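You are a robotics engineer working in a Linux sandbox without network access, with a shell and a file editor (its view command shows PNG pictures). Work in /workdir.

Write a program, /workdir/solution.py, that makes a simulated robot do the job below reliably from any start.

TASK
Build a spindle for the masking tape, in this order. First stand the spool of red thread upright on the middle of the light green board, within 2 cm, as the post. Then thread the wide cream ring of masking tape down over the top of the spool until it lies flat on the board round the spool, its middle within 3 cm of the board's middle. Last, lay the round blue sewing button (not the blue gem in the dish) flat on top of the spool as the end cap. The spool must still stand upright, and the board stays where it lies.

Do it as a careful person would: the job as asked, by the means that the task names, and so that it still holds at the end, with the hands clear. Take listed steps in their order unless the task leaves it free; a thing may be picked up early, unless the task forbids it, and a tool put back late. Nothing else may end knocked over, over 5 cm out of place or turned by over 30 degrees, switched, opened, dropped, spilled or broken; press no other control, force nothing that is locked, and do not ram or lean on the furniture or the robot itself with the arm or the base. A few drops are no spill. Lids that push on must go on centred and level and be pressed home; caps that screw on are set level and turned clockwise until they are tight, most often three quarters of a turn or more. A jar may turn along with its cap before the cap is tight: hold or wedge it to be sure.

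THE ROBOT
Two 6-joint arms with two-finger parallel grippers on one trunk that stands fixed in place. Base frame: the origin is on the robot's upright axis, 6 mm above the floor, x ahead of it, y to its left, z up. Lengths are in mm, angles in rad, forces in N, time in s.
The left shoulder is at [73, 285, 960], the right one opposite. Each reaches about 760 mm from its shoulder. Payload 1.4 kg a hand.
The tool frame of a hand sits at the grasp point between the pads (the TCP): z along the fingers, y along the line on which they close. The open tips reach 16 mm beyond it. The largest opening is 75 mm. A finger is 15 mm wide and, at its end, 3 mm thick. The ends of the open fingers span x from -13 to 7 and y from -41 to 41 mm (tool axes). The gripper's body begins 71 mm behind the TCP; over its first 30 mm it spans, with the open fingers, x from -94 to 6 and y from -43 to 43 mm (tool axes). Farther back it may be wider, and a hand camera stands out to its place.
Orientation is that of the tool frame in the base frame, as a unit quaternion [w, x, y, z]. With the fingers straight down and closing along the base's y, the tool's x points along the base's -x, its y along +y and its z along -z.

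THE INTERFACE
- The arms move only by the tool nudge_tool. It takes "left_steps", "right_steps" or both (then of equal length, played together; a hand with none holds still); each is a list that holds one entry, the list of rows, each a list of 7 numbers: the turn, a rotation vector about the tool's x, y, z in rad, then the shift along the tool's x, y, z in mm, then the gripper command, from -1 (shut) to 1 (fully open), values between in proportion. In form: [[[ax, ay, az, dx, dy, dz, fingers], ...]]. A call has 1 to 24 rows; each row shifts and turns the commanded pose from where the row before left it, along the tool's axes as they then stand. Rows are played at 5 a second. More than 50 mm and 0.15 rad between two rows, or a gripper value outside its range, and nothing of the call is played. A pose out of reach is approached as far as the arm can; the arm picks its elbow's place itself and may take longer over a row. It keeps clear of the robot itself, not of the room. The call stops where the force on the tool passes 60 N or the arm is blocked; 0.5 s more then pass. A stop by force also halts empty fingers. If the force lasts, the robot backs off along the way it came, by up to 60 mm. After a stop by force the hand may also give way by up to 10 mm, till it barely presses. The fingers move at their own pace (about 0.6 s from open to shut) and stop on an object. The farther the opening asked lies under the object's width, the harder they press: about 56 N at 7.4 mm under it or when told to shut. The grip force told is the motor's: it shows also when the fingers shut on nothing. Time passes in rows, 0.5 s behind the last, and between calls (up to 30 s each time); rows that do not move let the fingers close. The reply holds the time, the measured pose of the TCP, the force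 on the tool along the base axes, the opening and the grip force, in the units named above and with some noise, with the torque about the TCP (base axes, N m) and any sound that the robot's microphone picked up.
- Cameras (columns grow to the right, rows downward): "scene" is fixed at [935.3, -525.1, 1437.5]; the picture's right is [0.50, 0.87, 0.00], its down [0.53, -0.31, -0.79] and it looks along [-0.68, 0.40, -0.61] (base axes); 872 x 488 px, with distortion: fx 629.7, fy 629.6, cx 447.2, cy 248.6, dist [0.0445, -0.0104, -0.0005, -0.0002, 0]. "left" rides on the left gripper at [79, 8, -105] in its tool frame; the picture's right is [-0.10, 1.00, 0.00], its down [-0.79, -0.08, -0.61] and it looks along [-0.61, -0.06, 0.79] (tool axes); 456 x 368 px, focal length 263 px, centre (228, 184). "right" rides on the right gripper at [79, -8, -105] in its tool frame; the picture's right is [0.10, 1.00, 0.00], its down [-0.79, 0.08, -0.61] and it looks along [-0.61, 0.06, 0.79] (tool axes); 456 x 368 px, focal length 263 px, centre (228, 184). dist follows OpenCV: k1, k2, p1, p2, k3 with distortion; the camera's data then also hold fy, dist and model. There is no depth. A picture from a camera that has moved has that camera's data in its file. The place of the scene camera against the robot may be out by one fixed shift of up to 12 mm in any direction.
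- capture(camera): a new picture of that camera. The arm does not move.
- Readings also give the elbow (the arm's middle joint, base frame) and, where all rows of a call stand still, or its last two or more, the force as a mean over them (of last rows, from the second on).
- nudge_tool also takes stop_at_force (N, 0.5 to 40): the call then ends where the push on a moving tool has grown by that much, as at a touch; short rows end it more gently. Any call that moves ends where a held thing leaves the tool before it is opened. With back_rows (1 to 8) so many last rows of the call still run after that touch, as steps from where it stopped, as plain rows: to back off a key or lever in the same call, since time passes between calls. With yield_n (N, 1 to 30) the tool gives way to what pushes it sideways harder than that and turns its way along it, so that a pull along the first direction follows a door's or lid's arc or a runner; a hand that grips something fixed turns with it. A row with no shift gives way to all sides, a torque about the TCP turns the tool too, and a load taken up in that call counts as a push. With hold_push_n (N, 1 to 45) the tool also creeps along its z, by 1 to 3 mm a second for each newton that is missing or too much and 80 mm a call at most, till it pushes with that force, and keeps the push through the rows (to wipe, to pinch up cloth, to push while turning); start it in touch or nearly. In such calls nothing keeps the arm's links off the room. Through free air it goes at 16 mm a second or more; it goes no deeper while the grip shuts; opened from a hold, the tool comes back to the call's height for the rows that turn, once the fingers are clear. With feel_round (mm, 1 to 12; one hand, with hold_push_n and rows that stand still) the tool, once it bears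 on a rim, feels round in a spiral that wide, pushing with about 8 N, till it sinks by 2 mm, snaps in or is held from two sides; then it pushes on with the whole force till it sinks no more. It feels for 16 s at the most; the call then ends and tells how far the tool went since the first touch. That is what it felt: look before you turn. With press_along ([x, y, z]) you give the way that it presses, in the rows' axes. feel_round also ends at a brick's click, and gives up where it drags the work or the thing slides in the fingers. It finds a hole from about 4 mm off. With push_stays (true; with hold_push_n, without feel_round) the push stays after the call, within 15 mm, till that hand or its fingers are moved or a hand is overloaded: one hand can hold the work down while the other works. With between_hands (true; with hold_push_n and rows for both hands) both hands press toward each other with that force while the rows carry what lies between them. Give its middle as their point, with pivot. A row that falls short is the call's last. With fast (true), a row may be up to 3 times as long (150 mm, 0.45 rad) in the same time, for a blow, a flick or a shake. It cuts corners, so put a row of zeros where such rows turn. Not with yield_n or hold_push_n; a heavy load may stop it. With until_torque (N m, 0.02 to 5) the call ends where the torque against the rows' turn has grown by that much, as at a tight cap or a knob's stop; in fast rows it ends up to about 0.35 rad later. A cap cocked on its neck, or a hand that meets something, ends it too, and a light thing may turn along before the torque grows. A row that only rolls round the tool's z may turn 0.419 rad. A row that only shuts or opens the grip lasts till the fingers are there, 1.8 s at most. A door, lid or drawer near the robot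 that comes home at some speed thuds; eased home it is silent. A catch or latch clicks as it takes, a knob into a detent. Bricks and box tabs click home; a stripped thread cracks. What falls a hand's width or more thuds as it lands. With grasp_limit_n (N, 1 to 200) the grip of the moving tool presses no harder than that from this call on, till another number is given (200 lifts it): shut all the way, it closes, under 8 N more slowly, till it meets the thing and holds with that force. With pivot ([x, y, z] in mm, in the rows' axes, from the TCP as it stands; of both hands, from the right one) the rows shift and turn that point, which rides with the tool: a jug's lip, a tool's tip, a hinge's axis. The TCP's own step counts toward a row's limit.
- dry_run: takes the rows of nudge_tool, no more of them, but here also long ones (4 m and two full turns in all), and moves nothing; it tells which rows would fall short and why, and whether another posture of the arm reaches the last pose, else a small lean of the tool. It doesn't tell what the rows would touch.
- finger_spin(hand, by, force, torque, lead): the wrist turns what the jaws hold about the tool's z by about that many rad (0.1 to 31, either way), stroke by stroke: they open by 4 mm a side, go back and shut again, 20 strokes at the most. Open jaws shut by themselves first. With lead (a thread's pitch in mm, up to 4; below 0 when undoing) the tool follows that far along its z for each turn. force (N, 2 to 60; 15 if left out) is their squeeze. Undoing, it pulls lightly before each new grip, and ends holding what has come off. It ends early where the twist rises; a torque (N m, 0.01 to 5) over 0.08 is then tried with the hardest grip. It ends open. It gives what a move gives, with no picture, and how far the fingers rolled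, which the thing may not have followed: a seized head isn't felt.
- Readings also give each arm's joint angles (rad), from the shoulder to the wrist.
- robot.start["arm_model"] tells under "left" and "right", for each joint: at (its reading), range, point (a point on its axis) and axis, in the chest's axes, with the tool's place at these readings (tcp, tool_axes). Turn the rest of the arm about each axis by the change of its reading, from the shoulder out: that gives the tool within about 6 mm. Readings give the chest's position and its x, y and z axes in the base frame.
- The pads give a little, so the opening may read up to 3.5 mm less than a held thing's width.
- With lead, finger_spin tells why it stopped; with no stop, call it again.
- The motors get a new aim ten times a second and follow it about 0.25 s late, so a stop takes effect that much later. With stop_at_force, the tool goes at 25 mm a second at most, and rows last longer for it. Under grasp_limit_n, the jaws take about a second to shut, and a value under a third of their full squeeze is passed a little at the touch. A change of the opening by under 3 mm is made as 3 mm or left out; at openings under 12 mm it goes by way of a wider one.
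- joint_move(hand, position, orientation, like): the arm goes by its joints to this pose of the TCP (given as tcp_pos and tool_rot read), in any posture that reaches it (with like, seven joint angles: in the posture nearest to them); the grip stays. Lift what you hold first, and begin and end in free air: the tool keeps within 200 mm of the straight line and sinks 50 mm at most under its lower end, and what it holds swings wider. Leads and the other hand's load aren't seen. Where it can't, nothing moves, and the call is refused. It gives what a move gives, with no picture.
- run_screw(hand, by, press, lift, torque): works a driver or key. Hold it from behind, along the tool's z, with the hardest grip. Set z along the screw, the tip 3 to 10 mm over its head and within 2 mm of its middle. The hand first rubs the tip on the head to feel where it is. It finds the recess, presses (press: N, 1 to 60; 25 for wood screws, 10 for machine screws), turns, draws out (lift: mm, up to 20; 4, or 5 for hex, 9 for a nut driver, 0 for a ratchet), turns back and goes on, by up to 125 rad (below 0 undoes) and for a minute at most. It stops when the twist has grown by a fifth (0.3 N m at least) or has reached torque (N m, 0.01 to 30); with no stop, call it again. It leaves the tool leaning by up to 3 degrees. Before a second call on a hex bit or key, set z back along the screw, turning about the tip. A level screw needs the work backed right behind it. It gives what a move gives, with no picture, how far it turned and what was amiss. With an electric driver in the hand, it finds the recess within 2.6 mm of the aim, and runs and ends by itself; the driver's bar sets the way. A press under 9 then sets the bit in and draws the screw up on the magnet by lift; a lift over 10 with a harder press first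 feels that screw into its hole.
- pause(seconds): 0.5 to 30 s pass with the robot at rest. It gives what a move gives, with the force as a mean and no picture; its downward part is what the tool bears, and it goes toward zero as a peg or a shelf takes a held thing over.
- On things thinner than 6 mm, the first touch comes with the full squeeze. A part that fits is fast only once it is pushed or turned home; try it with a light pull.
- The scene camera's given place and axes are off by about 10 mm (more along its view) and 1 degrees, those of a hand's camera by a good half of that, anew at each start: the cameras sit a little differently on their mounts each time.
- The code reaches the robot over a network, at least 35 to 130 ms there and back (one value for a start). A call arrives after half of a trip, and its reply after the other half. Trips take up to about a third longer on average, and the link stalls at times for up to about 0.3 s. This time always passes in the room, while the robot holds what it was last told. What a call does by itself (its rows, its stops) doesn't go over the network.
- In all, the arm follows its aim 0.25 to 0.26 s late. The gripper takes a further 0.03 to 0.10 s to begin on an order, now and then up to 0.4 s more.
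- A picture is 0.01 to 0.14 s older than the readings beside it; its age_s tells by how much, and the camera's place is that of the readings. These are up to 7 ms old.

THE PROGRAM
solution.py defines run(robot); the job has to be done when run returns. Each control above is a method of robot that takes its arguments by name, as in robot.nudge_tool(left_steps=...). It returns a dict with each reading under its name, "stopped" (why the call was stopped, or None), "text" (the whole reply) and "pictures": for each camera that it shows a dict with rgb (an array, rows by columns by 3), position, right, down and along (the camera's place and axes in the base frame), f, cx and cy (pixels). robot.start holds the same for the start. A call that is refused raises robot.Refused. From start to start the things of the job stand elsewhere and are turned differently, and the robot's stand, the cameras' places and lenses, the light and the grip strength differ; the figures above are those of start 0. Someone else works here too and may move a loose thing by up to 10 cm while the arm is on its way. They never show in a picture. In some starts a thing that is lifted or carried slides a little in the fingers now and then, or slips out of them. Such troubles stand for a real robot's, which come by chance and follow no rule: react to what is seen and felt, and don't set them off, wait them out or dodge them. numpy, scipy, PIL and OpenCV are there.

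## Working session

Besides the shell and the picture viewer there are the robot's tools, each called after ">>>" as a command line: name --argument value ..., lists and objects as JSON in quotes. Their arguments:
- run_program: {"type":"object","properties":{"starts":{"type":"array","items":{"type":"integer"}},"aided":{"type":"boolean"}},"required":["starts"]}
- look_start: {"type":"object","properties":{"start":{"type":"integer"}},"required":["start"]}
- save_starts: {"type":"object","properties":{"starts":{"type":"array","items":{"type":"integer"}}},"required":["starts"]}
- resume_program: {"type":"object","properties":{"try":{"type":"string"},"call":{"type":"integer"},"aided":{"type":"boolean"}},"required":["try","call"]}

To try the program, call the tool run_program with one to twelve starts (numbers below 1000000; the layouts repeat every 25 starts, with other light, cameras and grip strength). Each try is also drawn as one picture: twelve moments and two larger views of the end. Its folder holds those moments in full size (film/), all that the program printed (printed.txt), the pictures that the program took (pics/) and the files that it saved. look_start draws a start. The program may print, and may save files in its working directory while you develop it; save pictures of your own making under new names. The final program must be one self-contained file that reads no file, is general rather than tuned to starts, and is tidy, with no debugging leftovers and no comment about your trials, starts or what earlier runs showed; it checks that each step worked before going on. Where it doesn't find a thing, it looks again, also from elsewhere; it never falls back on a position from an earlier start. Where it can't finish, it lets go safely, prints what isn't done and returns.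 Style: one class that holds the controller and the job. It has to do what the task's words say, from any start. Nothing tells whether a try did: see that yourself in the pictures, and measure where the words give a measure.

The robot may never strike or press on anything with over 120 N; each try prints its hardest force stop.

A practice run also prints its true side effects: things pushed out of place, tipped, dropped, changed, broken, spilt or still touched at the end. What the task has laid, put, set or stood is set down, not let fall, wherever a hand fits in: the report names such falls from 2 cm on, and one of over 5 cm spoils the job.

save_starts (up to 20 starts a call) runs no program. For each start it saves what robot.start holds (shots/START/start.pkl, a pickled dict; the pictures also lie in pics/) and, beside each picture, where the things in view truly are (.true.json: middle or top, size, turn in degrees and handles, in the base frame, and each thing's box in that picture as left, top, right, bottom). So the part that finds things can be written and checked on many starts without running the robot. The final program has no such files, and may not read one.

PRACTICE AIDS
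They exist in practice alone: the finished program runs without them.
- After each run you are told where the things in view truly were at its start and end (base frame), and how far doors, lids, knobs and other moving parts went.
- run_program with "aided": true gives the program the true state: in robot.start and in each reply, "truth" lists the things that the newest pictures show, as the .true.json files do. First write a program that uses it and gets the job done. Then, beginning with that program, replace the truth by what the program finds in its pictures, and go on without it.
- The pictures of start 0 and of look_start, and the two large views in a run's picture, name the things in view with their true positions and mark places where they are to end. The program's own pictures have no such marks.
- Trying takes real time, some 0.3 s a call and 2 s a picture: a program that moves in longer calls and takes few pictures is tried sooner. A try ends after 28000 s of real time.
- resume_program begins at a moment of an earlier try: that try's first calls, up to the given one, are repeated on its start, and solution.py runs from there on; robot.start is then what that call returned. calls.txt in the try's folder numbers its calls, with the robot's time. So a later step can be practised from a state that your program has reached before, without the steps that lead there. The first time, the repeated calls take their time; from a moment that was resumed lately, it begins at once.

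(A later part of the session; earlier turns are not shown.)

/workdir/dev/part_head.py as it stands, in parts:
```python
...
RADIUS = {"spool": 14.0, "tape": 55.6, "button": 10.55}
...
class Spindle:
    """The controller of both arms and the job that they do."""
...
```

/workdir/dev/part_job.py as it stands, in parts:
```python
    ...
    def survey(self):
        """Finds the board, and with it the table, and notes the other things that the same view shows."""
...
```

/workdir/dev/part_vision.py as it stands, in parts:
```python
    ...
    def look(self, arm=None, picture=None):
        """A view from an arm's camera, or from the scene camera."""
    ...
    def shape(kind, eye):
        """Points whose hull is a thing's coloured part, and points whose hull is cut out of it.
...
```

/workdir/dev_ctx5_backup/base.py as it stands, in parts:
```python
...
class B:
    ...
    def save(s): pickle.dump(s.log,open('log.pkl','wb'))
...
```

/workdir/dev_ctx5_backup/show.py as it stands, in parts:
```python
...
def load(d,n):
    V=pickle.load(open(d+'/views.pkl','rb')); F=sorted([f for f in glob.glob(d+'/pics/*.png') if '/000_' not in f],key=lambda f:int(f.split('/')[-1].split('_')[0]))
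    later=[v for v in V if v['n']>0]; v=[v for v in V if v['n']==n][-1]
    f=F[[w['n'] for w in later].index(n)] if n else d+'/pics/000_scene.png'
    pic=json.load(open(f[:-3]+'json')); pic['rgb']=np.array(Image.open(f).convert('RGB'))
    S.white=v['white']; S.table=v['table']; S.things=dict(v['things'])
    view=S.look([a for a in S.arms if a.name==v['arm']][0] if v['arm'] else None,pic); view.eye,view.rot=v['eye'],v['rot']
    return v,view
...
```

```bash
cd /workdir; for s in 105 107 110 136; do echo == $s; cut -c1-190 runs/019_start$s/trace.txt | grep "work_on(\|XX\|plan(.*(\|!!\|grip(\|put_aside\|check_held" | head -60; done
```

```text
== 105
#1 t0 work_on(spool)
  #1 plan(spool, [590.5 -287.3 802.9], [434.0 8.5 806.9]) -> (right, 0.35, -1.00) 
#14 t18 work_on(spool)
  #14 plan(spool, [590.5 -287.3 802.9], [434.0 8.5 806.9]) -> (right, 0.42, -1.00) 
    #24 grip(right, 22.00) -> 25.70 
    #26 check_held(right) -> view26 tool [12.9 -0.2 26.4] world <[589.3 -291.5 836.2] tilt 0.7> w 25.7
    #28 check_held(right) -> view28 tool [13.4 -0.1 27.8] world <[433.8 9.5 837.8] tilt 0.1> w 26.1
    #30 check_held(right) -> view30 tool [13.3 -0.1 27.9] world <[434.1 8.7 816.4] tilt 0.3> w 26.1
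#39 t55 work_on(tape)
  #39 plan(tape, [426.1 -404.2 802.8], [438.2 12.3 807.0]) -> (right, 0.17, -1.00) 
    #48 grip(right, 35.00) -> 17.20 
    #50 check_held(right) -> view50 tool [-1.6 -45.5 21.0] world <[423.8 -409.5 841.3] tilt 0.8> w 17.2
    #52 check_held(right) -> view52 tool [-1.6 -45.6 21.0] world <[498.6 -82.9 838.8] tilt 0.5> w 17.2
    #57 check_held(right) -> view57 tool [-1.5 -45.8 21.1] world <[435.4 15.4 815.8] tilt 0.9> w 17.2
#66 t96 work_on(button)
  #66 plan(button, [334.4 292.1 802.9], [438.3 12.3 850.1]) -> (left, 0.17, 1.00) 
#81 t114 work_on(button)
  #81 plan(button, [334.4 292.1 802.9], [439.7 10.7 849.9]) -> (left, 0.24, 1.00) 
    #97 grip(left, 18.00) -> 20.70 
    #99 check_held(left) -> view99 tool [1.5 0.7 17.1] world <[324.9 297.1 843.2] tilt 4.6> w 20.7
    !! 100 stopped in row 8 (left hand): the held thing left the tool; the commanded pose is now the measured one ["left joints allow a turn about the tool's z of: [1.92, -2.269]", 'stopped 
    XX #100 travel InterruptedError('the button slipped out of the fingers')
#103 t143 work_on(button)
  #103 plan(button, [379.9 246.1 802.9], [439.7 10.7 849.9]) -> (left, 0.24, 1.00) 
    #125 grip(left, 18.00) -> 20.70 
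    #127 check_held(left) -> view127 tool [4.5 0.1 16.9] world <[372.8 251.9 840.6] tilt 4.2> w 20.7
    #129 check_held(left) -> view129 tool [3.9 0.1 16.9] world <[438.5 10.2 865.9] tilt 0.9> w 20.7
    #133 check_held(left) -> view133 tool [3.7 0.1 17.2] world <[437.7 11.9 856.1] tilt 1.0> w 20.7
    #135 check_held(left) -> view135 tool [3.7 0.1 17.2] world <[439.0 11.4 854.4] tilt 0.8> w 20.7
== 107
#1 t0 work_on(spool)
  #1 plan(spool, [655.1 -363.0 813.9], [581.2 -14.3 817.9]) -> (right, 0.63, -1.00) 
#14 t20 work_on(spool)
  #14 plan(spool, [655.1 -363.0 813.9], [581.2 -14.3 817.9]) -> (right, 0.45, -1.00) 
    #29 grip(right, 22.00) -> 26.30 
    #31 check_held(right) -> view31 tool [11.0 -0.2 32.8] world <[656.9 -368.2 855.6] tilt 0.8> w 26.3
    #33 check_held(right) -> view33 tool [10.8 -0.2 33.4] world <[580.8 -14.0 851.6] tilt 0.7> w 26.3
    #35 check_held(right) -> view35 tool [10.7 -0.2 33.5] world <[580.4 -15.6 828.4] tilt 0.6> w 26.3
#43 t58 work_on(tape)
  #43 plan(tape, [528.7 -249.7 814.0], [583.7 -14.3 817.8]) -> (right, 0.49, -1.00) 
    #53 grip(right, 35.00) -> 17.80 
    #55 check_held(right) -> view55 tool [8.3 -46.8 17.4] world <[523.0 -258.3 847.6] tilt 1.2> w 15.2
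  #57 check_held(right) -> view57 tool [8.3 -46.8 17.4] world <[579.6 -46.1 880.3] tilt 0.9> w 15.2
  #61 grip(right, 10) -> 0.00 
  XX #61 work_on InterruptedError('hack drop')
#66 t90 work_on(spool)
  #66 plan(spool, [583.4 29.9 817.7], [659.0 -366.0 815.5]) -> (right, 0.52, 1.00) 
  #66 plan(spool, [583.4 29.9 817.7], [525.3 -124.4 817.9]) -> (right, 0.52, 1.00) 
  #66 plan(spool, [583.4 29.9 817.7], [614.9 -133.1 817.9]) -> (right, 0.52, 1.00) 
  #66 plan(spool, [583.4 29.9 817.7], [547.5 104.5 817.9]) -> (right, 0.59, -1.00) 
  #66 plan(spool, [583.4 29.9 817.7], [637.1 95.8 817.9]) -> (left, 0.70, -1.00) 
#66 t90 work_on(tape)
  #66 plan(tape, [580.4 -50.9 819.3], [528.6 -255.6 814.3]) -> (right, 0.42, 1.00) 
    #77 grip(right, 35.00) -> 18.10 
    #79 check_held(right) -> view79 tool [5.5 45.7 16.8] world <[578.2 -51.3 851.6] tilt 1.1> w 18.1
  #79 t113 put_aside(right, [528.6 -255.6 814.3])
    #81 check_held(right) -> view81 tool [5.4 45.9 17.0] world <[522.1 -256.7 847.7] tilt 1.8> w 18.1
    #86 check_held(right) -> view86 tool [5.6 45.4 16.5] world <[528.4 -256.2 824.8] tilt 1.3> w 18.1
#92 t130 work_on(spool)
  #92 plan(spool, [583.4 29.9 817.7], [581.2 -14.3 817.9]) -> (right, 0.52, 1.00) 
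    #102 grip(right, 22.00) -> 26.20 
    #104 check_held(right) -> view104 tool [19.1 0.1 28.4] world <[579.4 33.0 852.1] tilt 0.4> w 26.2
    #106 check_held(right) -> view106 tool [19.2 0.1 28.4] world <[579.8 -15.1 850.3] tilt 1.6> w 26.2
    #108 check_held(right) -> view108 tool [19.1 0.2 28.5] world <[581.1 -14.3 830.5] tilt 0.9> w 26.2
#116 t160 work_on(tape)
  #116 plan(tape, [528.6 -255.6 814.3], [587.0 -11.7 817.8]) -> (right, 0.49, -1.00) 
    #127 grip(right, 35.00) -> 16.30 
      !! 128 stopped in row 5 (right hand): the held thing left the tool; the commanded pose is now the measured one ["right joints allow a turn about the tool's z of: [2.094, -2.094]", 'sto
      XX #128 move InterruptedError('the tape slipped out of the fingers')
#131 t182 work_on(tape)
  #131 plan(tape, [530.2 -251.7 813.8], [587.0 -11.7 817.8]) -> (right, 0.49, -1.00) 
    #147 grip(right, 35.00) -> 16.40 
    #149 check_held(right) -> view149 tool [7.6 -45.4 19.0] world <[526.9 -256.7 848.7] tilt 1.4> w 16.4
    #151 check_held(right) -> view151 tool [6.6 -45.7 19.9] world <[631.1 -117.7 846.8] tilt 2.1> w 16.2
    #158 check_held(right) -> view158 tool [6.7 -45.7 19.8] world <[587.0 -4.3 831.3] tilt 0.5> w 16.2
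#169 t228 work_on(button)
  #169 plan(button, [594.7 254.3 813.9], [587.3 -12.0 860.7]) -> (left, 0.70, 1.00) 
#184 t247 work_on(button)
  #184 plan(button, [594.7 254.3 813.9], [587.0 -13.0 861.2]) -> (left, 0.56, 1.00) 
    #210 grip(left, 18.00) -> 20.60 
    #212 check_held(left) -> view212 tool [7.3 -0.0 15.4] world <[600.9 260.5 852.7] tilt 1.0> w 20.6
    #214 check_held(left) -> view214 tool [7.1 -0.0 15.6] world <[585.9 -16.6 878.0] tilt 0.7> w 20.6
    #216 check_held(left) -> view216 tool [7.0 -0.1 15.9] world <[587.5 -15.3 868.8] tilt 0.8> w 20.6
    #220 check_held(left) -> view220 tool [6.9 -0.1 16.2] world <[588.0 -13.9 862.6] tilt 0.3> w 20.6
== 110
#1 t0 work_on(spool)
  #1 plan(spool, [506.7 -167.1 773.4], [448.7 23.0 777.4]) -> (right, 0.21, -1.00) 
#14 t16 work_on(spool)
  #14 plan(spool, [506.7 -167.1 773.4], [448.7 23.0 777.4]) -> (right, 0.31, -1.00) 
    #30 grip(right, 22.00) -> 26.20 
    #32 check_held(right) -> view32 tool [10.0 -0.4 32.3] world <[503.0 -171.4 818.7] tilt 0.9> w 26.2
    #34 check_held(right) -> view34 tool [10.2 -0.4 32.0] world <[450.1 22.1 813.5] tilt 1.3> w 26.2
    #36 check_held(right) -> view36 tool [9.9 -0.4 32.5] world <[448.8 23.2 788.7] tilt 1.3> w 26.2
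#44 t52 work_on(tape)
  #44 plan(tape, [466.4 -280.9 775.3], [448.1 24.9 777.5]) -> (right, 0.35, -1.00) 
    #53 grip(right, 35.00) -> 18.20 
    #55 check_held(right) -> view55 tool [3.8 -46.1 19.2] world <[457.4 -280.8 808.6] tilt 1.0> w 18.2
  #57 check_held(right) -> view57 tool [3.2 -45.8 26.6] world <[447.9 -32.3 836.1] tilt 4.9> w 17.5
  #62 grip(right, 10) -> 0.00 
  XX #62 work_on InterruptedError('hack drop')
#67 t84 work_on(spool)
  #67 plan(spool, [441.0 49.0 777.4], [448.7 23.0 777.4]) -> (left, 0.10, 1.00) 
#67 t84 work_on(tape)
  #67 plan(tape, [454.2 -46.9 778.5], [454.5 -282.5 771.5]) -> (right, 0.21, 1.00) 
    #79 grip(right, 35.00) -> 18.10 
    #81 check_held(right) -> view81 tool [-1.7 45.5 20.2] world <[455.8 -53.1 812.4] tilt 0.5> w 18.1
  #81 t101 put_aside(right, [454.5 -282.5 771.5])
    #83 check_held(right) -> view83 tool [0.7 45.3 21.2] world <[449.1 -281.8 807.7] tilt 2.3> w 17.3
    #87 check_held(right) -> view87 tool [0.7 45.3 21.2] world <[452.6 -283.4 778.6] tilt 1.4> w 17.3
#94 t118 work_on(spool)
  #94 plan(spool, [441.0 49.0 777.4], [448.7 23.0 777.4]) -> (left, 0.10, 1.00) 
#108 t134 work_on(spool)
  #108 plan(spool, [441.0 49.0 777.4], [448.7 23.0 777.4]) -> (left, 0.07, 1.00) 
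    #117 grip(left, 22.00) -> 25.50 
    #119 check_held(left) -> view119 tool [0.4 0.1 24.6] world <[439.1 51.0 818.7] tilt 1.6> w 25.5
    #121 check_held(left) -> view121 tool [0.9 0.2 23.7] world <[447.8 24.0 812.3] tilt 3.0> w 25.5
    #123 check_held(left) -> view123 tool [0.7 0.2 24.5] world <[446.9 25.0 783.9] tilt 1.6> w 25.5
#133 t162 work_on(tape)
  #133 plan(tape, [454.5 -282.5 771.5], [450.2 21.1 777.5]) -> (right, 0.35, -1.00) 
    #143 grip(right, 35.00) -> 18.60 
    #145 check_held(right) -> view145 tool [8.6 -46.8 20.5] world <[452.5 -285.6 804.0] tilt 1.0> w 18.2
      !! 146 stopped in row 5 (right hand): the held thing left the tool; the commanded pose is now the measured one ["right joints allow a turn about the tool's z of: [2.094, -2.094]", 'sto
      XX #146 travel InterruptedError('the tape slipped out of the fingers')
#151 t188 work_on(tape)
  #151 plan(tape, [468.9 -267.8 775.4], [450.2 21.1 777.5]) -> (right, 0.35, -1.00) 
    XX #156 pick InterruptedError('the tape is not where it was')
#159 t197 work_on(tape)
  #159 plan(tape, [487.4 -358.0 775.5], [450.2 21.1 777.5]) -> (right, 0.35, -1.00) 
    #168 grip(right, 35.00) -> 18.10 
    #170 check_held(right) -> view170 tool [2.0 -45.9 18.4] world <[474.6 -358.9 801.9] tilt 1.5> w 18.1
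    #172 check_held(right) -> view172 tool [2.0 -45.9 19.7] world <[511.9 -72.6 804.9] tilt 0.7> w 16.7
    #179 check_held(right) -> view179 tool [2.0 -46.1 20.2] world <[446.0 24.2 788.9] tilt 0.7> w 16.7
#188 t236 work_on(button)
  #188 plan(button, [458.4 222.8 773.4], [450.4 21.7 820.6]) -> (left, 0.10, 1.00) 
    #204 grip(left, 18.00) -> 20.50 
    #206 check_held(left) -> view206 tool [3.8 -0.5 16.9] world <[454.3 226.3 806.8] tilt 6.5> w 20.5
    #208 check_held(left) -> view208 tool [3.1 -0.1 17.0] world <[452.7 18.2 836.3] tilt 0.9> w 20.5
    #211 check_held(left) -> view211 tool [3.1 0.1 17.0] world <[450.9 21.7 825.9] tilt 0.1> w 20.5
    #214 check_held(left) -> view214 tool [2.9 -0.1 17.0] world <[450.2 22.4 823.0] tilt 2.0> w 20.5
== 136
#1 t0 work_on(spool)
  #1 plan(spool, [581.4 -115.6 777.3], [470.4 31.5 781.4]) -> (right, 0.38, -1.00) 
#14 t17 work_on(spool)
  #14 plan(spool, [581.4 -115.6 777.3], [470.4 31.5 781.4]) -> (right, 0.38, -1.00) 
    #23 grip(right, 22.00) -> 26.00 
    #25 check_held(right) -> view25 tool [13.2 -0.0 30.9] world <[585.0 -119.1 810.8] tilt 0.3> w 26.0
    #27 check_held(right) -> view27 tool [12.8 0.0 31.6] world <[469.8 31.7 810.2] tilt 1.1> w 26.0
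    #29 check_held(right) -> view29 tool [12.7 0.1 32.0] world <[470.9 33.1 794.7] tilt 0.8> w 26.0
#39 t51 work_on(tape)
  #39 plan(tape, [532.5 -332.8 778.4], [473.8 32.7 781.4]) -> (right, 0.38, -1.00) 
    #49 grip(right, 35.00) -> 18.80 
    #51 check_held(right) -> view51 tool [5.7 -45.9 20.4] world <[536.7 -331.2 807.7] tilt 1.8> w 18.8
  #53 check_held(right) -> view53 tool [5.7 -45.8 20.4] world <[471.4 12.9 844.6] tilt 0.8> w 18.8
  #56 grip(right, 10) -> 0.00 
  XX #56 work_on InterruptedError('hack drop')
#65 plan(tape, [474.0 12.5 782.0], [473.6 32.4 781.8]) -> (left, 0.24, 1.00) 
#65 t91 work_on(tape)
  #65 plan(tape, [474.0 12.5 782.0], [473.6 32.4 781.8]) -> (left, 0.24, 1.00) 
#80 plan(tape, [474.0 12.5 782.0], [473.2 33.0 781.6]) -> (left, 0.17, 1.00) 
#80 t112 work_on(tape)
  #80 plan(tape, [474.0 12.5 782.0], [473.2 33.0 781.6]) -> (left, 0.17, 1.00) 
    #92 grip(left, 35.00) -> 18.20 
    #94 check_held(left) -> view94 tool [-1.5 45.6 20.8] world <[469.8 14.3 845.0] tilt 1.2> w 18.2
    #96 check_held(left) -> view96 tool [-1.5 45.7 20.9] world <[519.3 139.4 808.9] tilt 0.9> w 18.2
    #102 check_held(left) -> view102 tool [-1.4 45.7 20.7] world <[469.4 28.6 788.4] tilt 0.5> w 18.2
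#113 t155 work_on(button)
  #113 plan(button, [415.1 290.0 777.4], [473.5 31.8 824.5]) -> (left, 0.10, 1.00) 
    #135 grip(left, 18.00) -> 21.00 
    #137 check_held(left) -> view137 tool [4.2 0.2 16.6] world <[406.5 294.2 815.2] tilt 5.8> w 21.0
    #139 check_held(left) -> view139 tool [3.6 0.1 16.4] world <[474.9 32.5 842.8] tilt 2.1> w 21.0
    #143 check_held(left) -> view143 tool [3.1 0.1 15.8] world <[473.2 31.3 833.0] tilt 4.9> w 21.0
    #145 check_held(left) -> view145 tool [3.3 -0.3 15.8] world <[472.4 32.3 826.3] tilt 6.8> w 21.0
```

>>> save_starts --starts '[1000,1001,1002,1003,1004,1005,1006,1007,1008,1009,1010,1011,1012,1013,1014,1025,1026,1027,1028,1029]'

```text
shots/1000: start.pkl, pics/000_scene.true.json, pics/000_right.true.json, pics/000_left.true.json
shots/1001: start.pkl, pics/000_scene.true.json, pics/000_right.true.json, pics/000_left.true.json
shots/1002: start.pkl, pics/000_scene.true.json, pics/000_right.true.json, pics/000_left.true.json
shots/1003: start.pkl, pics/000_scene.true.json, pics/000_right.true.json, pics/000_left.true.json
shots/1004: start.pkl, pics/000_scene.true.json, pics/000_right.true.json, pics/000_left.true.json
shots/1005: start.pkl, pics/000_scene.true.json, pics/000_right.true.json, pics/000_left.true.json
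shots/1006: start.pkl, pics/000_scene.true.json, pics/000_right.true.json, pics/000_left.true.json
shots/1007: start.pkl, pics/000_scene.true.json, pics/000_right.true.json, pics/000_left.true.json
shots/1008: start.pkl, pics/000_scene.true.json, pics/000_right.true.json, pics/000_left.true.json
shots/1009: start.pkl, pics/000_scene.true.json, pics/000_right.true.json, pics/000_left.true.json
shots/1010: start.pkl, pics/000_scene.true.json, pics/000_right.true.json, pics/000_left.true.json
shots/1011: start.pkl, pics/000_scene.true.json, pics/000_right.true.json, pics/000_left.true.json
shots/1012: start.pkl, pics/000_scene.true.json, pics/000_right.true.json, pics/000_left.true.json
shots/1013: start.pkl, pics/000_scene.true.json, pics/000_right.true.json, pics/000_left.true.json
shots/1014: start.pkl, pics/000_scene.true.json, pics/000_right.true.json, pics/000_left.true.json
shots/1025: start.pkl, pics/000_scene.true.json, pics/000_right.true.json, pics/000_left.true.json
shots/1026: start.pkl, pics/000_scene.true.json, pics/000_right.true.json, pics/000_left.true.json
shots/1027: start.pkl, pics/000_scene.true.json, pics/000_right.true.json, pics/000_left.true.json
shots/1028: start.pkl, pics/000_scene.true.json, pics/000_right.true.json, pics/000_left.true.json
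shots/1029: start.pkl, pics/000_scene.true.json, pics/000_right.true.json, pics/000_left.true.json
```

>>> save_starts --starts '[1030,1031,1032,1033,1034,1035,1036,1037,1038,1039,1050,1051,1052,1053,1054,1055,1056,1057,1058,1059]'

```text
shots/1030: start.pkl, pics/000_scene.true.json, pics/000_right.true.json, pics/000_left.true.json
shots/1031: start.pkl, pics/000_scene.true.json, pics/000_right.true.json, pics/000_left.true.json
shots/1032: start.pkl, pics/000_scene.true.json, pics/000_right.true.json, pics/000_left.true.json
shots/1033: start.pkl, pics/000_scene.true.json, pics/000_right.true.json, pics/000_left.true.json
shots/1034: start.pkl, pics/000_scene.true.json, pics/000_right.true.json, pics/000_left.true.json
shots/1035: start.pkl, pics/000_scene.true.json, pics/000_right.true.json, pics/000_left.true.json
shots/1036: start.pkl, pics/000_scene.true.json, pics/000_right.true.json, pics/000_left.true.json
shots/1037: start.pkl, pics/000_scene.true.json, pics/000_right.true.json, pics/000_left.true.json
shots/1038: start.pkl, pics/000_scene.true.json, pics/000_right.true.json, pics/000_left.true.json
shots/1039: start.pkl, pics/000_scene.true.json, pics/000_right.true.json, pics/000_left.true.json
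shots/1050: start.pkl, pics/000_scene.true.json, pics/000_right.true.json, pics/000_left.true.json
shots/1051: start.pkl, pics/000_scene.true.json, pics/000_right.true.json, pics/000_left.true.json
shots/1052: start.pkl, pics/000_scene.true.json, pics/000_right.true.json, pics/000_left.true.json
shots/1053: start.pkl, pics/000_scene.true.json, pics/000_right.true.json, pics/000_left.true.json
shots/1054: start.pkl, pics/000_scene.true.json, pics/000_right.true.json, pics/000_left.true.json
shots/1055: start.pkl, pics/000_scene.true.json, pics/000_right.true.json, pics/000_left.true.json
shots/1056: start.pkl, pics/000_scene.true.json, pics/000_right.true.json, pics/000_left.true.json
shots/1057: start.pkl, pics/000_scene.true.json, pics/000_right.true.json, pics/000_left.true.json
shots/1058: start.pkl, pics/000_scene.true.json, pics/000_right.true.json, pics/000_left.true.json
shots/1059: start.pkl, pics/000_scene.true.json, pics/000_right.true.json, pics/000_left.true.json
```

>>> save_starts --starts '[1060,1061,1062,1063,1064,1075,1076,1077,1078,1079,1080,1081,1082,1083,1084,1085,1086,1087,1088,1089]'

```text
shots/1060: start.pkl, pics/000_scene.true.json, pics/000_right.true.json, pics/000_left.true.json
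shots/1061: start.pkl, pics/000_scene.true.json, pics/000_right.true.json, pics/000_left.true.json
shots/1062: start.pkl, pics/000_scene.true.json, pics/000_right.true.json, pics/000_left.true.json
shots/1063: start.pkl, pics/000_scene.true.json, pics/000_right.true.json, pics/000_left.true.json
shots/1064: start.pkl, pics/000_scene.true.json, pics/000_right.true.json, pics/000_left.true.json
shots/1075: start.pkl, pics/000_scene.true.json, pics/000_right.true.json, pics/000_left.true.json
shots/1076: start.pkl, pics/000_scene.true.json, pics/000_right.true.json, pics/000_left.true.json
shots/1077: start.pkl, pics/000_scene.true.json, pics/000_right.true.json, pics/000_left.true.json
shots/1078: start.pkl, pics/000_scene.true.json, pics/000_right.true.json, pics/000_left.true.json
shots/1079: start.pkl, pics/000_scene.true.json, pics/000_right.true.json, pics/000_left.true.json
shots/1080: start.pkl, pics/000_scene.true.json, pics/000_right.true.json, pics/000_left.true.json
shots/1081: start.pkl, pics/000_scene.true.json, pics/000_right.true.json, pics/000_left.true.json
shots/1082: start.pkl, pics/000_scene.true.json, pics/000_right.true.json, pics/000_left.true.json
shots/1083: start.pkl, pics/000_scene.true.json, pics/000_right.true.json, pics/000_left.true.json
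shots/1084: start.pkl, pics/000_scene.true.json, pics/000_right.true.json, pics/000_left.true.json
shots/1085: start.pkl, pics/000_scene.true.json, pics/000_right.true.json, pics/000_left.true.json
shots/1086: start.pkl, pics/000_scene.true.json, pics/000_right.true.json, pics/000_left.true.json
shots/1087: start.pkl, pics/000_scene.true.json, pics/000_right.true.json, pics/000_left.true.json
shots/1088: start.pkl, pics/000_scene.true.json, pics/000_right.true.json, pics/000_left.true.json
shots/1089: start.pkl, pics/000_scene.true.json, pics/000_right.true.json, pics/000_left.true.json
```

>>> save_starts --starts '[500000,500001,500002,500003,500004,500005,500006,500007,500008,500009,500010,500011,500012,500013,500014,500025,500026,500027,500028,500029]'

```text
shots/500000: start.pkl, pics/000_scene.true.json, pics/000_right.true.json, pics/000_left.true.json
shots/500001: start.pkl, pics/000_scene.true.json, pics/000_right.true.json, pics/000_left.true.json
shots/500002: start.pkl, pics/000_scene.true.json, pics/000_right.true.json, pics/000_left.true.json
shots/500003: start.pkl, pics/000_scene.true.json, pics/000_right.true.json, pics/000_left.true.json
shots/500004: start.pkl, pics/000_scene.true.json, pics/000_right.true.json, pics/000_left.true.json
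shots/500005: start.pkl, pics/000_scene.true.json, pics/000_right.true.json, pics/000_left.true.json
shots/500006: start.pkl, pics/000_scene.true.json, pics/000_right.true.json, pics/000_left.true.json
shots/500007: start.pkl, pics/000_scene.true.json, pics/000_right.true.json, pics/000_left.true.json
shots/500008: start.pkl, pics/000_scene.true.json, pics/000_right.true.json, pics/000_left.true.json
shots/500009: start.pkl, pics/000_scene.true.json, pics/000_right.true.json, pics/000_left.true.json
shots/500010: start.pkl, pics/000_scene.true.json, pics/000_right.true.json, pics/000_left.true.json
shots/500011: start.pkl, pics/000_scene.true.json, pics/000_right.true.json, pics/000_left.true.json
shots/500012: start.pkl, pics/000_scene.true.json, pics/000_right.true.json, pics/000_left.true.json
shots/500013: start.pkl, pics/000_scene.true.json, pics/000_right.true.json, pics/000_left.true.json
shots/500014: start.pkl, pics/000_scene.true.json, pics/000_right.true.json, pics/000_left.true.json
shots/500025: start.pkl, pics/000_scene.true.json, pics/000_right.true.json, pics/000_left.true.json
shots/500026: start.pkl, pics/000_scene.true.json, pics/000_right.true.json, pics/000_left.true.json
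shots/500027: start.pkl, pics/000_scene.true.json, pics/000_right.true.json, pics/000_left.true.json
shots/500028: start.pkl, pics/000_scene.true.json, pics/000_right.true.json, pics/000_left.true.json
shots/500029: start.pkl, pics/000_scene.true.json, pics/000_right.true.json, pics/000_left.true.json
```

>>> save_starts --starts '[500030,500031,500032,500033,500034,500035,500036,500037,500038,500039,500050,500051,500052,500053,500054,500055,500056,500057,500058,500059]'

```text
shots/500030: start.pkl, pics/000_scene.true.json, pics/000_right.true.json, pics/000_left.true.json
shots/500031: start.pkl, pics/000_scene.true.json, pics/000_right.true.json, pics/000_left.true.json
shots/500032: start.pkl, pics/000_scene.true.json, pics/000_right.true.json, pics/000_left.true.json
shots/500033: start.pkl, pics/000_scene.true.json, pics/000_right.true.json, pics/000_left.true.json
shots/500034: start.pkl, pics/000_scene.true.json, pics/000_right.true.json, pics/000_left.true.json
shots/500035: start.pkl, pics/000_scene.true.json, pics/000_right.true.json, pics/000_left.true.json
shots/500036: start.pkl, pics/000_scene.true.json, pics/000_right.true.json, pics/000_left.true.json
shots/500037: start.pkl, pics/000_scene.true.json, pics/000_right.true.json, pics/000_left.true.json
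shots/500038: start.pkl, pics/000_scene.true.json, pics/000_right.true.json, pics/000_left.true.json
shots/500039: start.pkl, pics/000_scene.true.json, pics/000_right.true.json, pics/000_left.true.json
shots/500050: start.pkl, pics/000_scene.true.json, pics/000_right.true.json, pics/000_left.true.json
shots/500051: start.pkl, pics/000_scene.true.json, pics/000_right.true.json, pics/000_left.true.json
shots/500052: start.pkl, pics/000_scene.true.json, pics/000_right.true.json, pics/000_left.true.json
shots/500053: start.pkl, pics/000_scene.true.json, pics/000_right.true.json, pics/000_left.true.json
shots/500054: start.pkl, pics/000_scene.true.json, pics/000_right.true.json, pics/000_left.true.json
shots/500055: start.pkl, pics/000_scene.true.json, pics/000_right.true.json, pics/000_left.true.json
shots/500056: start.pkl, pics/000_scene.true.json, pics/000_right.true.json, pics/000_left.true.json
shots/500057: start.pkl, pics/000_scene.true.json, pics/000_right.true.json, pics/000_left.true.json
shots/500058: start.pkl, pics/000_scene.true.json, pics/000_right.true.json, pics/000_left.true.json
shots/500059: start.pkl, pics/000_scene.true.json, pics/000_right.true.json, pics/000_left.true.json
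```

>>> save_starts --starts '[500060,500061,500062,500063,500064,500075,500076,500077,500078,500079,500080,500081,500082,500083,500084,500085,500086,500087,500088,500089]'

```text
shots/500060: start.pkl, pics/000_scene.true.json, pics/000_right.true.json, pics/000_left.true.json
shots/500061: start.pkl, pics/000_scene.true.json, pics/000_right.true.json, pics/000_left.true.json
shots/500062: start.pkl, pics/000_scene.true.json, pics/000_right.true.json, pics/000_left.true.json
shots/500063: start.pkl, pics/000_scene.true.json, pics/000_right.true.json, pics/000_left.true.json
shots/500064: start.pkl, pics/000_scene.true.json, pics/000_right.true.json, pics/000_left.true.json
shots/500075: start.pkl, pics/000_scene.true.json, pics/000_right.true.json, pics/000_left.true.json
shots/500076: start.pkl, pics/000_scene.true.json, pics/000_right.true.json, pics/000_left.true.json
shots/500077: start.pkl, pics/000_scene.true.json, pics/000_right.true.json, pics/000_left.true.json
shots/500078: start.pkl, pics/000_scene.true.json, pics/000_right.true.json, pics/000_left.true.json
shots/500079: start.pkl, pics/000_scene.true.json, pics/000_right.true.json, pics/000_left.true.json
shots/500080: start.pkl, pics/000_scene.true.json, pics/000_right.true.json, pics/000_left.true.json
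shots/500081: start.pkl, pics/000_scene.true.json, pics/000_right.true.json, pics/000_left.true.json
shots/500082: start.pkl, pics/000_scene.true.json, pics/000_right.true.json, pics/000_left.true.json
shots/500083: start.pkl, pics/000_scene.true.json, pics/000_right.true.json, pics/000_left.true.json
shots/500084: start.pkl, pics/000_scene.true.json, pics/000_right.true.json, pics/000_left.true.json
shots/500085: start.pkl, pics/000_scene.true.json, pics/000_right.true.json, pics/000_left.true.json
shots/500086: start.pkl, pics/000_scene.true.json, pics/000_right.true.json, pics/000_left.true.json
shots/500087: start.pkl, pics/000_scene.true.json, pics/000_right.true.json, pics/000_left.true.json
shots/500088: start.pkl, pics/000_scene.true.json, pics/000_right.true.json, pics/000_left.true.json
shots/500089: start.pkl, pics/000_scene.true.json, pics/000_right.true.json, pics/000_left.true.json
```

```bash
cd /workdir; python -c "
import json
d=json.load(open('shots/1000/pics/000_scene.true.json')); print(json.dumps(d)[:900])"; cat > dev/z1.py <<'EOF'
import pickle,glob,json,sys,collections
src=''.join(open('/workdir/dev/part_%s.py'%p).read() for p in 'head vision find motion job'.split()); exec(src)
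NAME={'spool':'thread spool','board':'small green backdrop board','tape':'masking tape','button':'button'}
tilts=collections.Counter(); sizes=collections.Counter(); rows=[]
for d in sorted(glob.glob('shots/*'),key=lambda d:int(d[6:])):
    if int(d[6:])<1000: continue
    st=pickle.load(open(d+'/start.pkl','rb')); T={}
    for c in ('left','right','scene'):
        j=json.load(open(d+'/pics/000_%s.true.json'%c)); j=j['things'] if isinstance(j,dict) else j
        for t in j:
            for k in NAME:
                if t['name']==NAME[k]: T[k]=dict(t,cam=c)
    for k in T: tilts[k,T[k].get('tilt')]+=1; sizes[k,str(T[k].get('size'))]+=1
    R=SimpleNamespace(start=st,capture=lambda camera:st); S=Spindle(R); S.park=lambda *a:None
    try: S.survey()
    except RuntimeError as e: print(d,e); continue
    b=S.things['board']; off=b.position-np.array(T['board']['centre'])+[0,0,2]
    msg=[]
    if b.share<.85: msg.append('board %.2f'%b.share)
    if np.linalg.norm(off)>45: msg.append('off %s'%off.round())
    for k in RADIUS:
        if k in S.things and k in T:
            e=S.things[k].position-off-T[k]['centre']; rows.append((k,np.hypot(*e[:2]),S.things[k].score))
            if np.hypot(*e[:2])>20 or S.things[k].score<.68: msg.append('%s err %s s%.2f'%(k,e[:2].round(),S.things[k].score))
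        elif k in S.things: msg.append('%s found w/o truth %s s%.2f'%(k,(S.things[k].position-off).round(),S.things[k].score))
        else: msg.append('%s missed (%s)'%(k,T.get(k,{}).get('cam')))
    if msg: print(d,int(d[6:])%25,msg)
print(tilts); print(sizes)
for k in RADIUS: r=np.array([x[1:] for x in rows if x[0]==k]); print(k,len(r),np.percentile(r,[0,5,50,95,100],axis=0).T.round(2))
EOF
time python dev/z1.py
```

```text
{"time_s": 0.0, "things": [{"name": "thread spool", "centre": [489.0, -284.0, 795.0], "size": [28.0, 28.0, 43.0], "yaw": -103.0, "tilt": 0, "foot_top_z": [774.0, 817.0], "box": [389, 359, 411, 392]}, {"name": "small green backdrop board", "centre": [415.0, -32.0, 776.0], "size": [300.0, 170.0, 4.0], "yaw": 91.0, "tilt": 0, "foot_top_z": [774.0, 778.0], "box": [398, 218, 591, 354]}, {"name": "masking tape", "centre": [388.0, -383.0, 786.0], "size": [112.0, 112.0, 25.0], "yaw": -162.0, "tilt": 0, "foot_top_z": [774.0, 799.0], "box": [264, 333, 346, 408]}, {"name": "button", "centre": [399.0, 258.0, 776.0], "size": [22.0, 21.0, 4.0], "yaw": -50.0, "tilt": 0, "foot_top_z": [774.0, 778.0], "box": [593, 205, 604, 213]}, {"name": "spoon", "centre": [635.0, -27.0, 783.0], "size": [189.0, 39.0, 18.0], "yaw": -86.0, "tilt": 0, "foot_top_z": [774.0, 792.0], "handles": [[633.0, -1.0, 782.0]], "box":
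shots/1007 7 ['board 0.80', 'button missed (scene)']
shots/1011 11 ['board 0.81']
shots/1033 8 ['tape err [-7.  4.] s0.63']
shots/1053 3 ['board 0.74', 'tape missed (scene)']
shots/1062 12 ['off [  0. -36.  27.]']
shots/1075 0 ['button missed (scene)']
shots/1081 6 ['spool missed (scene)']
shots/1087 the green board is nowhere to be seen
shots/500006 6 ['button missed (scene)']
shots/500007 7 ['board 0.82']
shots/500013 13 ['button missed (scene)']
shots/500025 0 ['board 0.83', 'button missed (scene)']
shots/500031 6 ['button missed (scene)']
shots/500034 9 ['tape err [-1.  4.] s0.63']
shots/500057 7 ['board 0.80']
shots/500086 11 ['button missed (scene)']
shots/500089 14 ['tape err [-2.  4.] s0.63']
Counter({('spool', 0): 120, ('board', 0): 120, ('tape', 0): 120, ('button', 0): 120})
Counter({('spool', '[28.0, 28.0, 43.0]'): 120, ('board', '[300.0, 170.0, 4.0]'): 120, ('tape', '[112.0, 112.0, 25.0]'): 120, ('button', '[22.0, 21.0, 4.0]'): 120})
spool 118 [[ 0.71  1.13  5.   10.36 14.24]
 [ 0.7   0.74  0.81  0.87  0.9 ]]
tape 118 [[ 0.8   0.99  5.29 10.79 16.29]
 [ 0.63  0.73  0.88  0.97  1.  ]]
button 112 [[ 0.27  1.14  3.56  7.78 10.47]
 [ 0.83  1.    1.    1.    1.  ]]
real	0m19.397s
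user	0m19.136s
sys	0m1.006s
```

```bash
cd /workdir; cat > dev/z2.py <<'EOF'
import pickle,glob,json,sys
from PIL import Image
src=''.join(open('/workdir/dev/part_%s.py'%p).read() for p in 'head vision find motion job'.split()); exec(src)
NAME={'spool':'thread spool','board':'small green backdrop board','tape':'masking tape','button':'button'}
tiles=[]
for a in sys.argv[1:]:
    n,k=a.split(':'); d='shots/'+n; st=pickle.load(open(d+'/start.pkl','rb'))
    t=[t for t in json.load(open(d+'/pics/000_scene.true.json'))['things'] if t['name']==NAME[k]][0]
    R=SimpleNamespace(start=st,capture=lambda camera:st); S=Spindle(R); v=S.look()
    b=t['box']; c=np.array([b[0]+b[2],b[1]+b[3]])//2; r={'board':160,'tape':64}.get(k,40); c=np.clip(c,r,np.array(v.rgb.shape[1::-1])-r)
    lk=np.dstack([v.like['robot'],v.like[k],v.like[k]])*255
    tiles.append(np.vstack([cv2.resize(x[c[1]-r:c[1]+r,c[0]-r:c[0]+r].clip(0,255).astype(np.uint8),(260,260),interpolation=cv2.INTER_CUBIC) for x in (v.rgb,lk)]))
    print(a,v.grey.round())
while len(tiles)%6: tiles.append(tiles[0]*0)
Image.fromarray(np.vstack([np.hstack(tiles[i:i+6]) for i in range(0,len(tiles),6)])).save('/tmp/m.png')
EOF
python dev/z2.py 1087:board 1053:board 1053:tape 1007:board 1081:spool 1033:tape 1007:button 1075:button 500006:button 500013:button 500025:button 500086:button
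```

```text
1087:board [210. 211. 208.]
1053:board [230. 223. 218.]
1053:tape [230. 223. 218.]
1007:board [198. 184. 200.]
1081:spool [147. 161. 171.]
1033:tape [190. 185. 192.]
1007:button [198. 184. 200.]
1075:button [202. 190. 188.]
500006:button [191. 183. 199.]
500013:button [220. 204. 218.]
500025:button [206. 207. 202.]
500086:button [179. 177. 196.]
```

View /tmp/m.png

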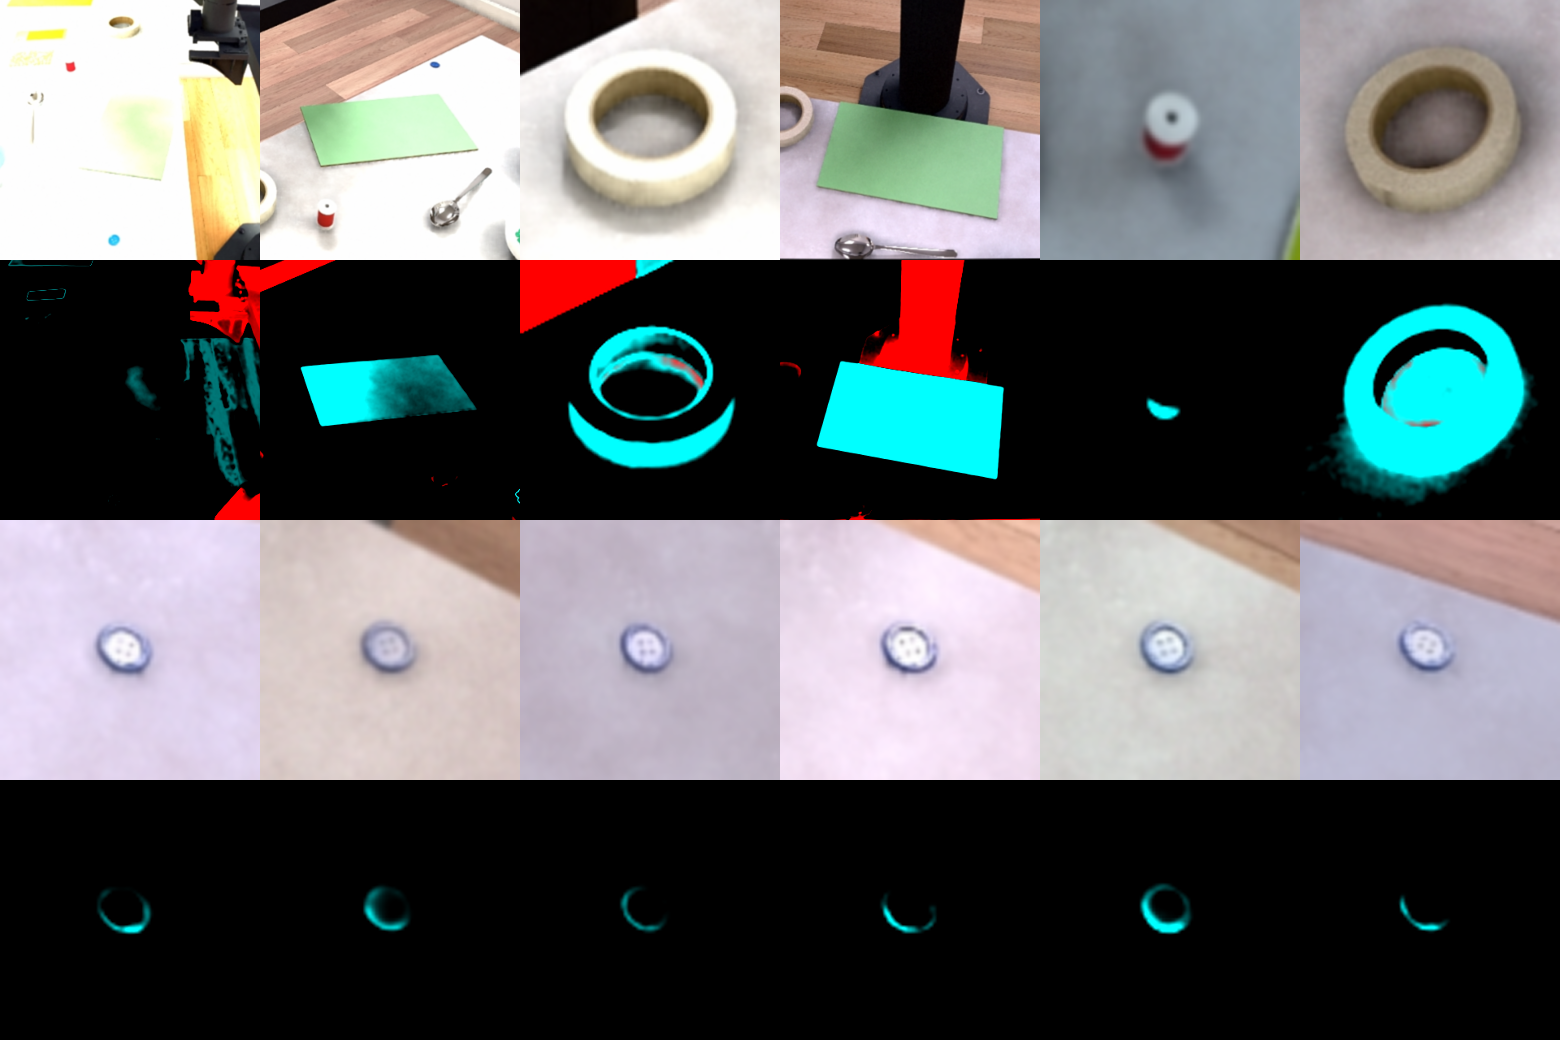

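```bash
cd /workdir; cat > dev/z3.py <<'EOF'
import glob,numpy as np
from PIL import Image
R={}
for d in glob.glob('shots/*'):
    for c in ('scene','left','right'):
        im=np.array(Image.open(d+'/pics/000_%s.png'%c).convert('RGB'))
        R.setdefault(c,[]).append(((im.max(2)>=253).mean().round(2),im.mean().round(),(im.max(2)<50).mean().round(2),d[6:]))
for c in R:
    r=sorted(R[c],reverse=True); print(c,len(r),' '.join('%s:%.2f/%d/%.2f'%(x[3],*x[:3]) for x in r[:12])); print(np.percentile([x[1] for x in r],[0,5,50,95,100]))
ims=[np.array(Image.open('shots/%s/pics/000_scene.png'%n).convert('RGB')) for n in (1087,1053)]
h=[np.array(Image.open('shots/%s/pics/000_%s.png'%(n,c)).convert('RGB'))[:,:436] for n in (1087,1053) for c in('left','right')]
Image.fromarray(np.vstack([np.hstack(ims),np.hstack(h)])).save('/tmp/m.png')
EOF
python dev/z3.py
```

```text
scene 135 1087:0.74/208/0.06 1053:0.22/174/0.13 500034:0.14/157/0.14 500057:0.13/153/0.10 1088:0.11/147/0.19 1013:0.11/143/0.10 500079:0.09/139/0.12 500064:0.07/137/0.13 500051:0.07/128/0.23 500026:0.06/145/0.15 14:0.05/155/0.18 500058:0.05/152/0.09
[ 80.   98.  121.  149.6 208. ]
left 135 500034:0.15/133/0.16 14:0.11/126/0.21 500039:0.10/112/0.16 1082:0.09/130/0.16 500057:0.09/126/0.12 1034:0.09/107/0.21 6:0.09/104/0.25 500064:0.07/109/0.10 500033:0.06/119/0.24 500027:0.05/109/0.23 1014:0.05/106/0.20 1057:0.04/104/0.21
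[ 68.   78.7  99.  124.6 133. ]
right 135 1008:0.23/136/0.20 500084:0.15/132/0.16 1080:0.15/129/0.20 1010:0.13/139/0.21 500060:0.13/133/0.16 14:0.12/133/0.15 6:0.12/113/0.22 500053:0.11/121/0.20 4:0.10/124/0.26 1060:0.09/128/0.23 500034:0.07/122/0.19 500061:0.07/113/0.21
[ 69.   80.  101.  128.3 139. ]
```

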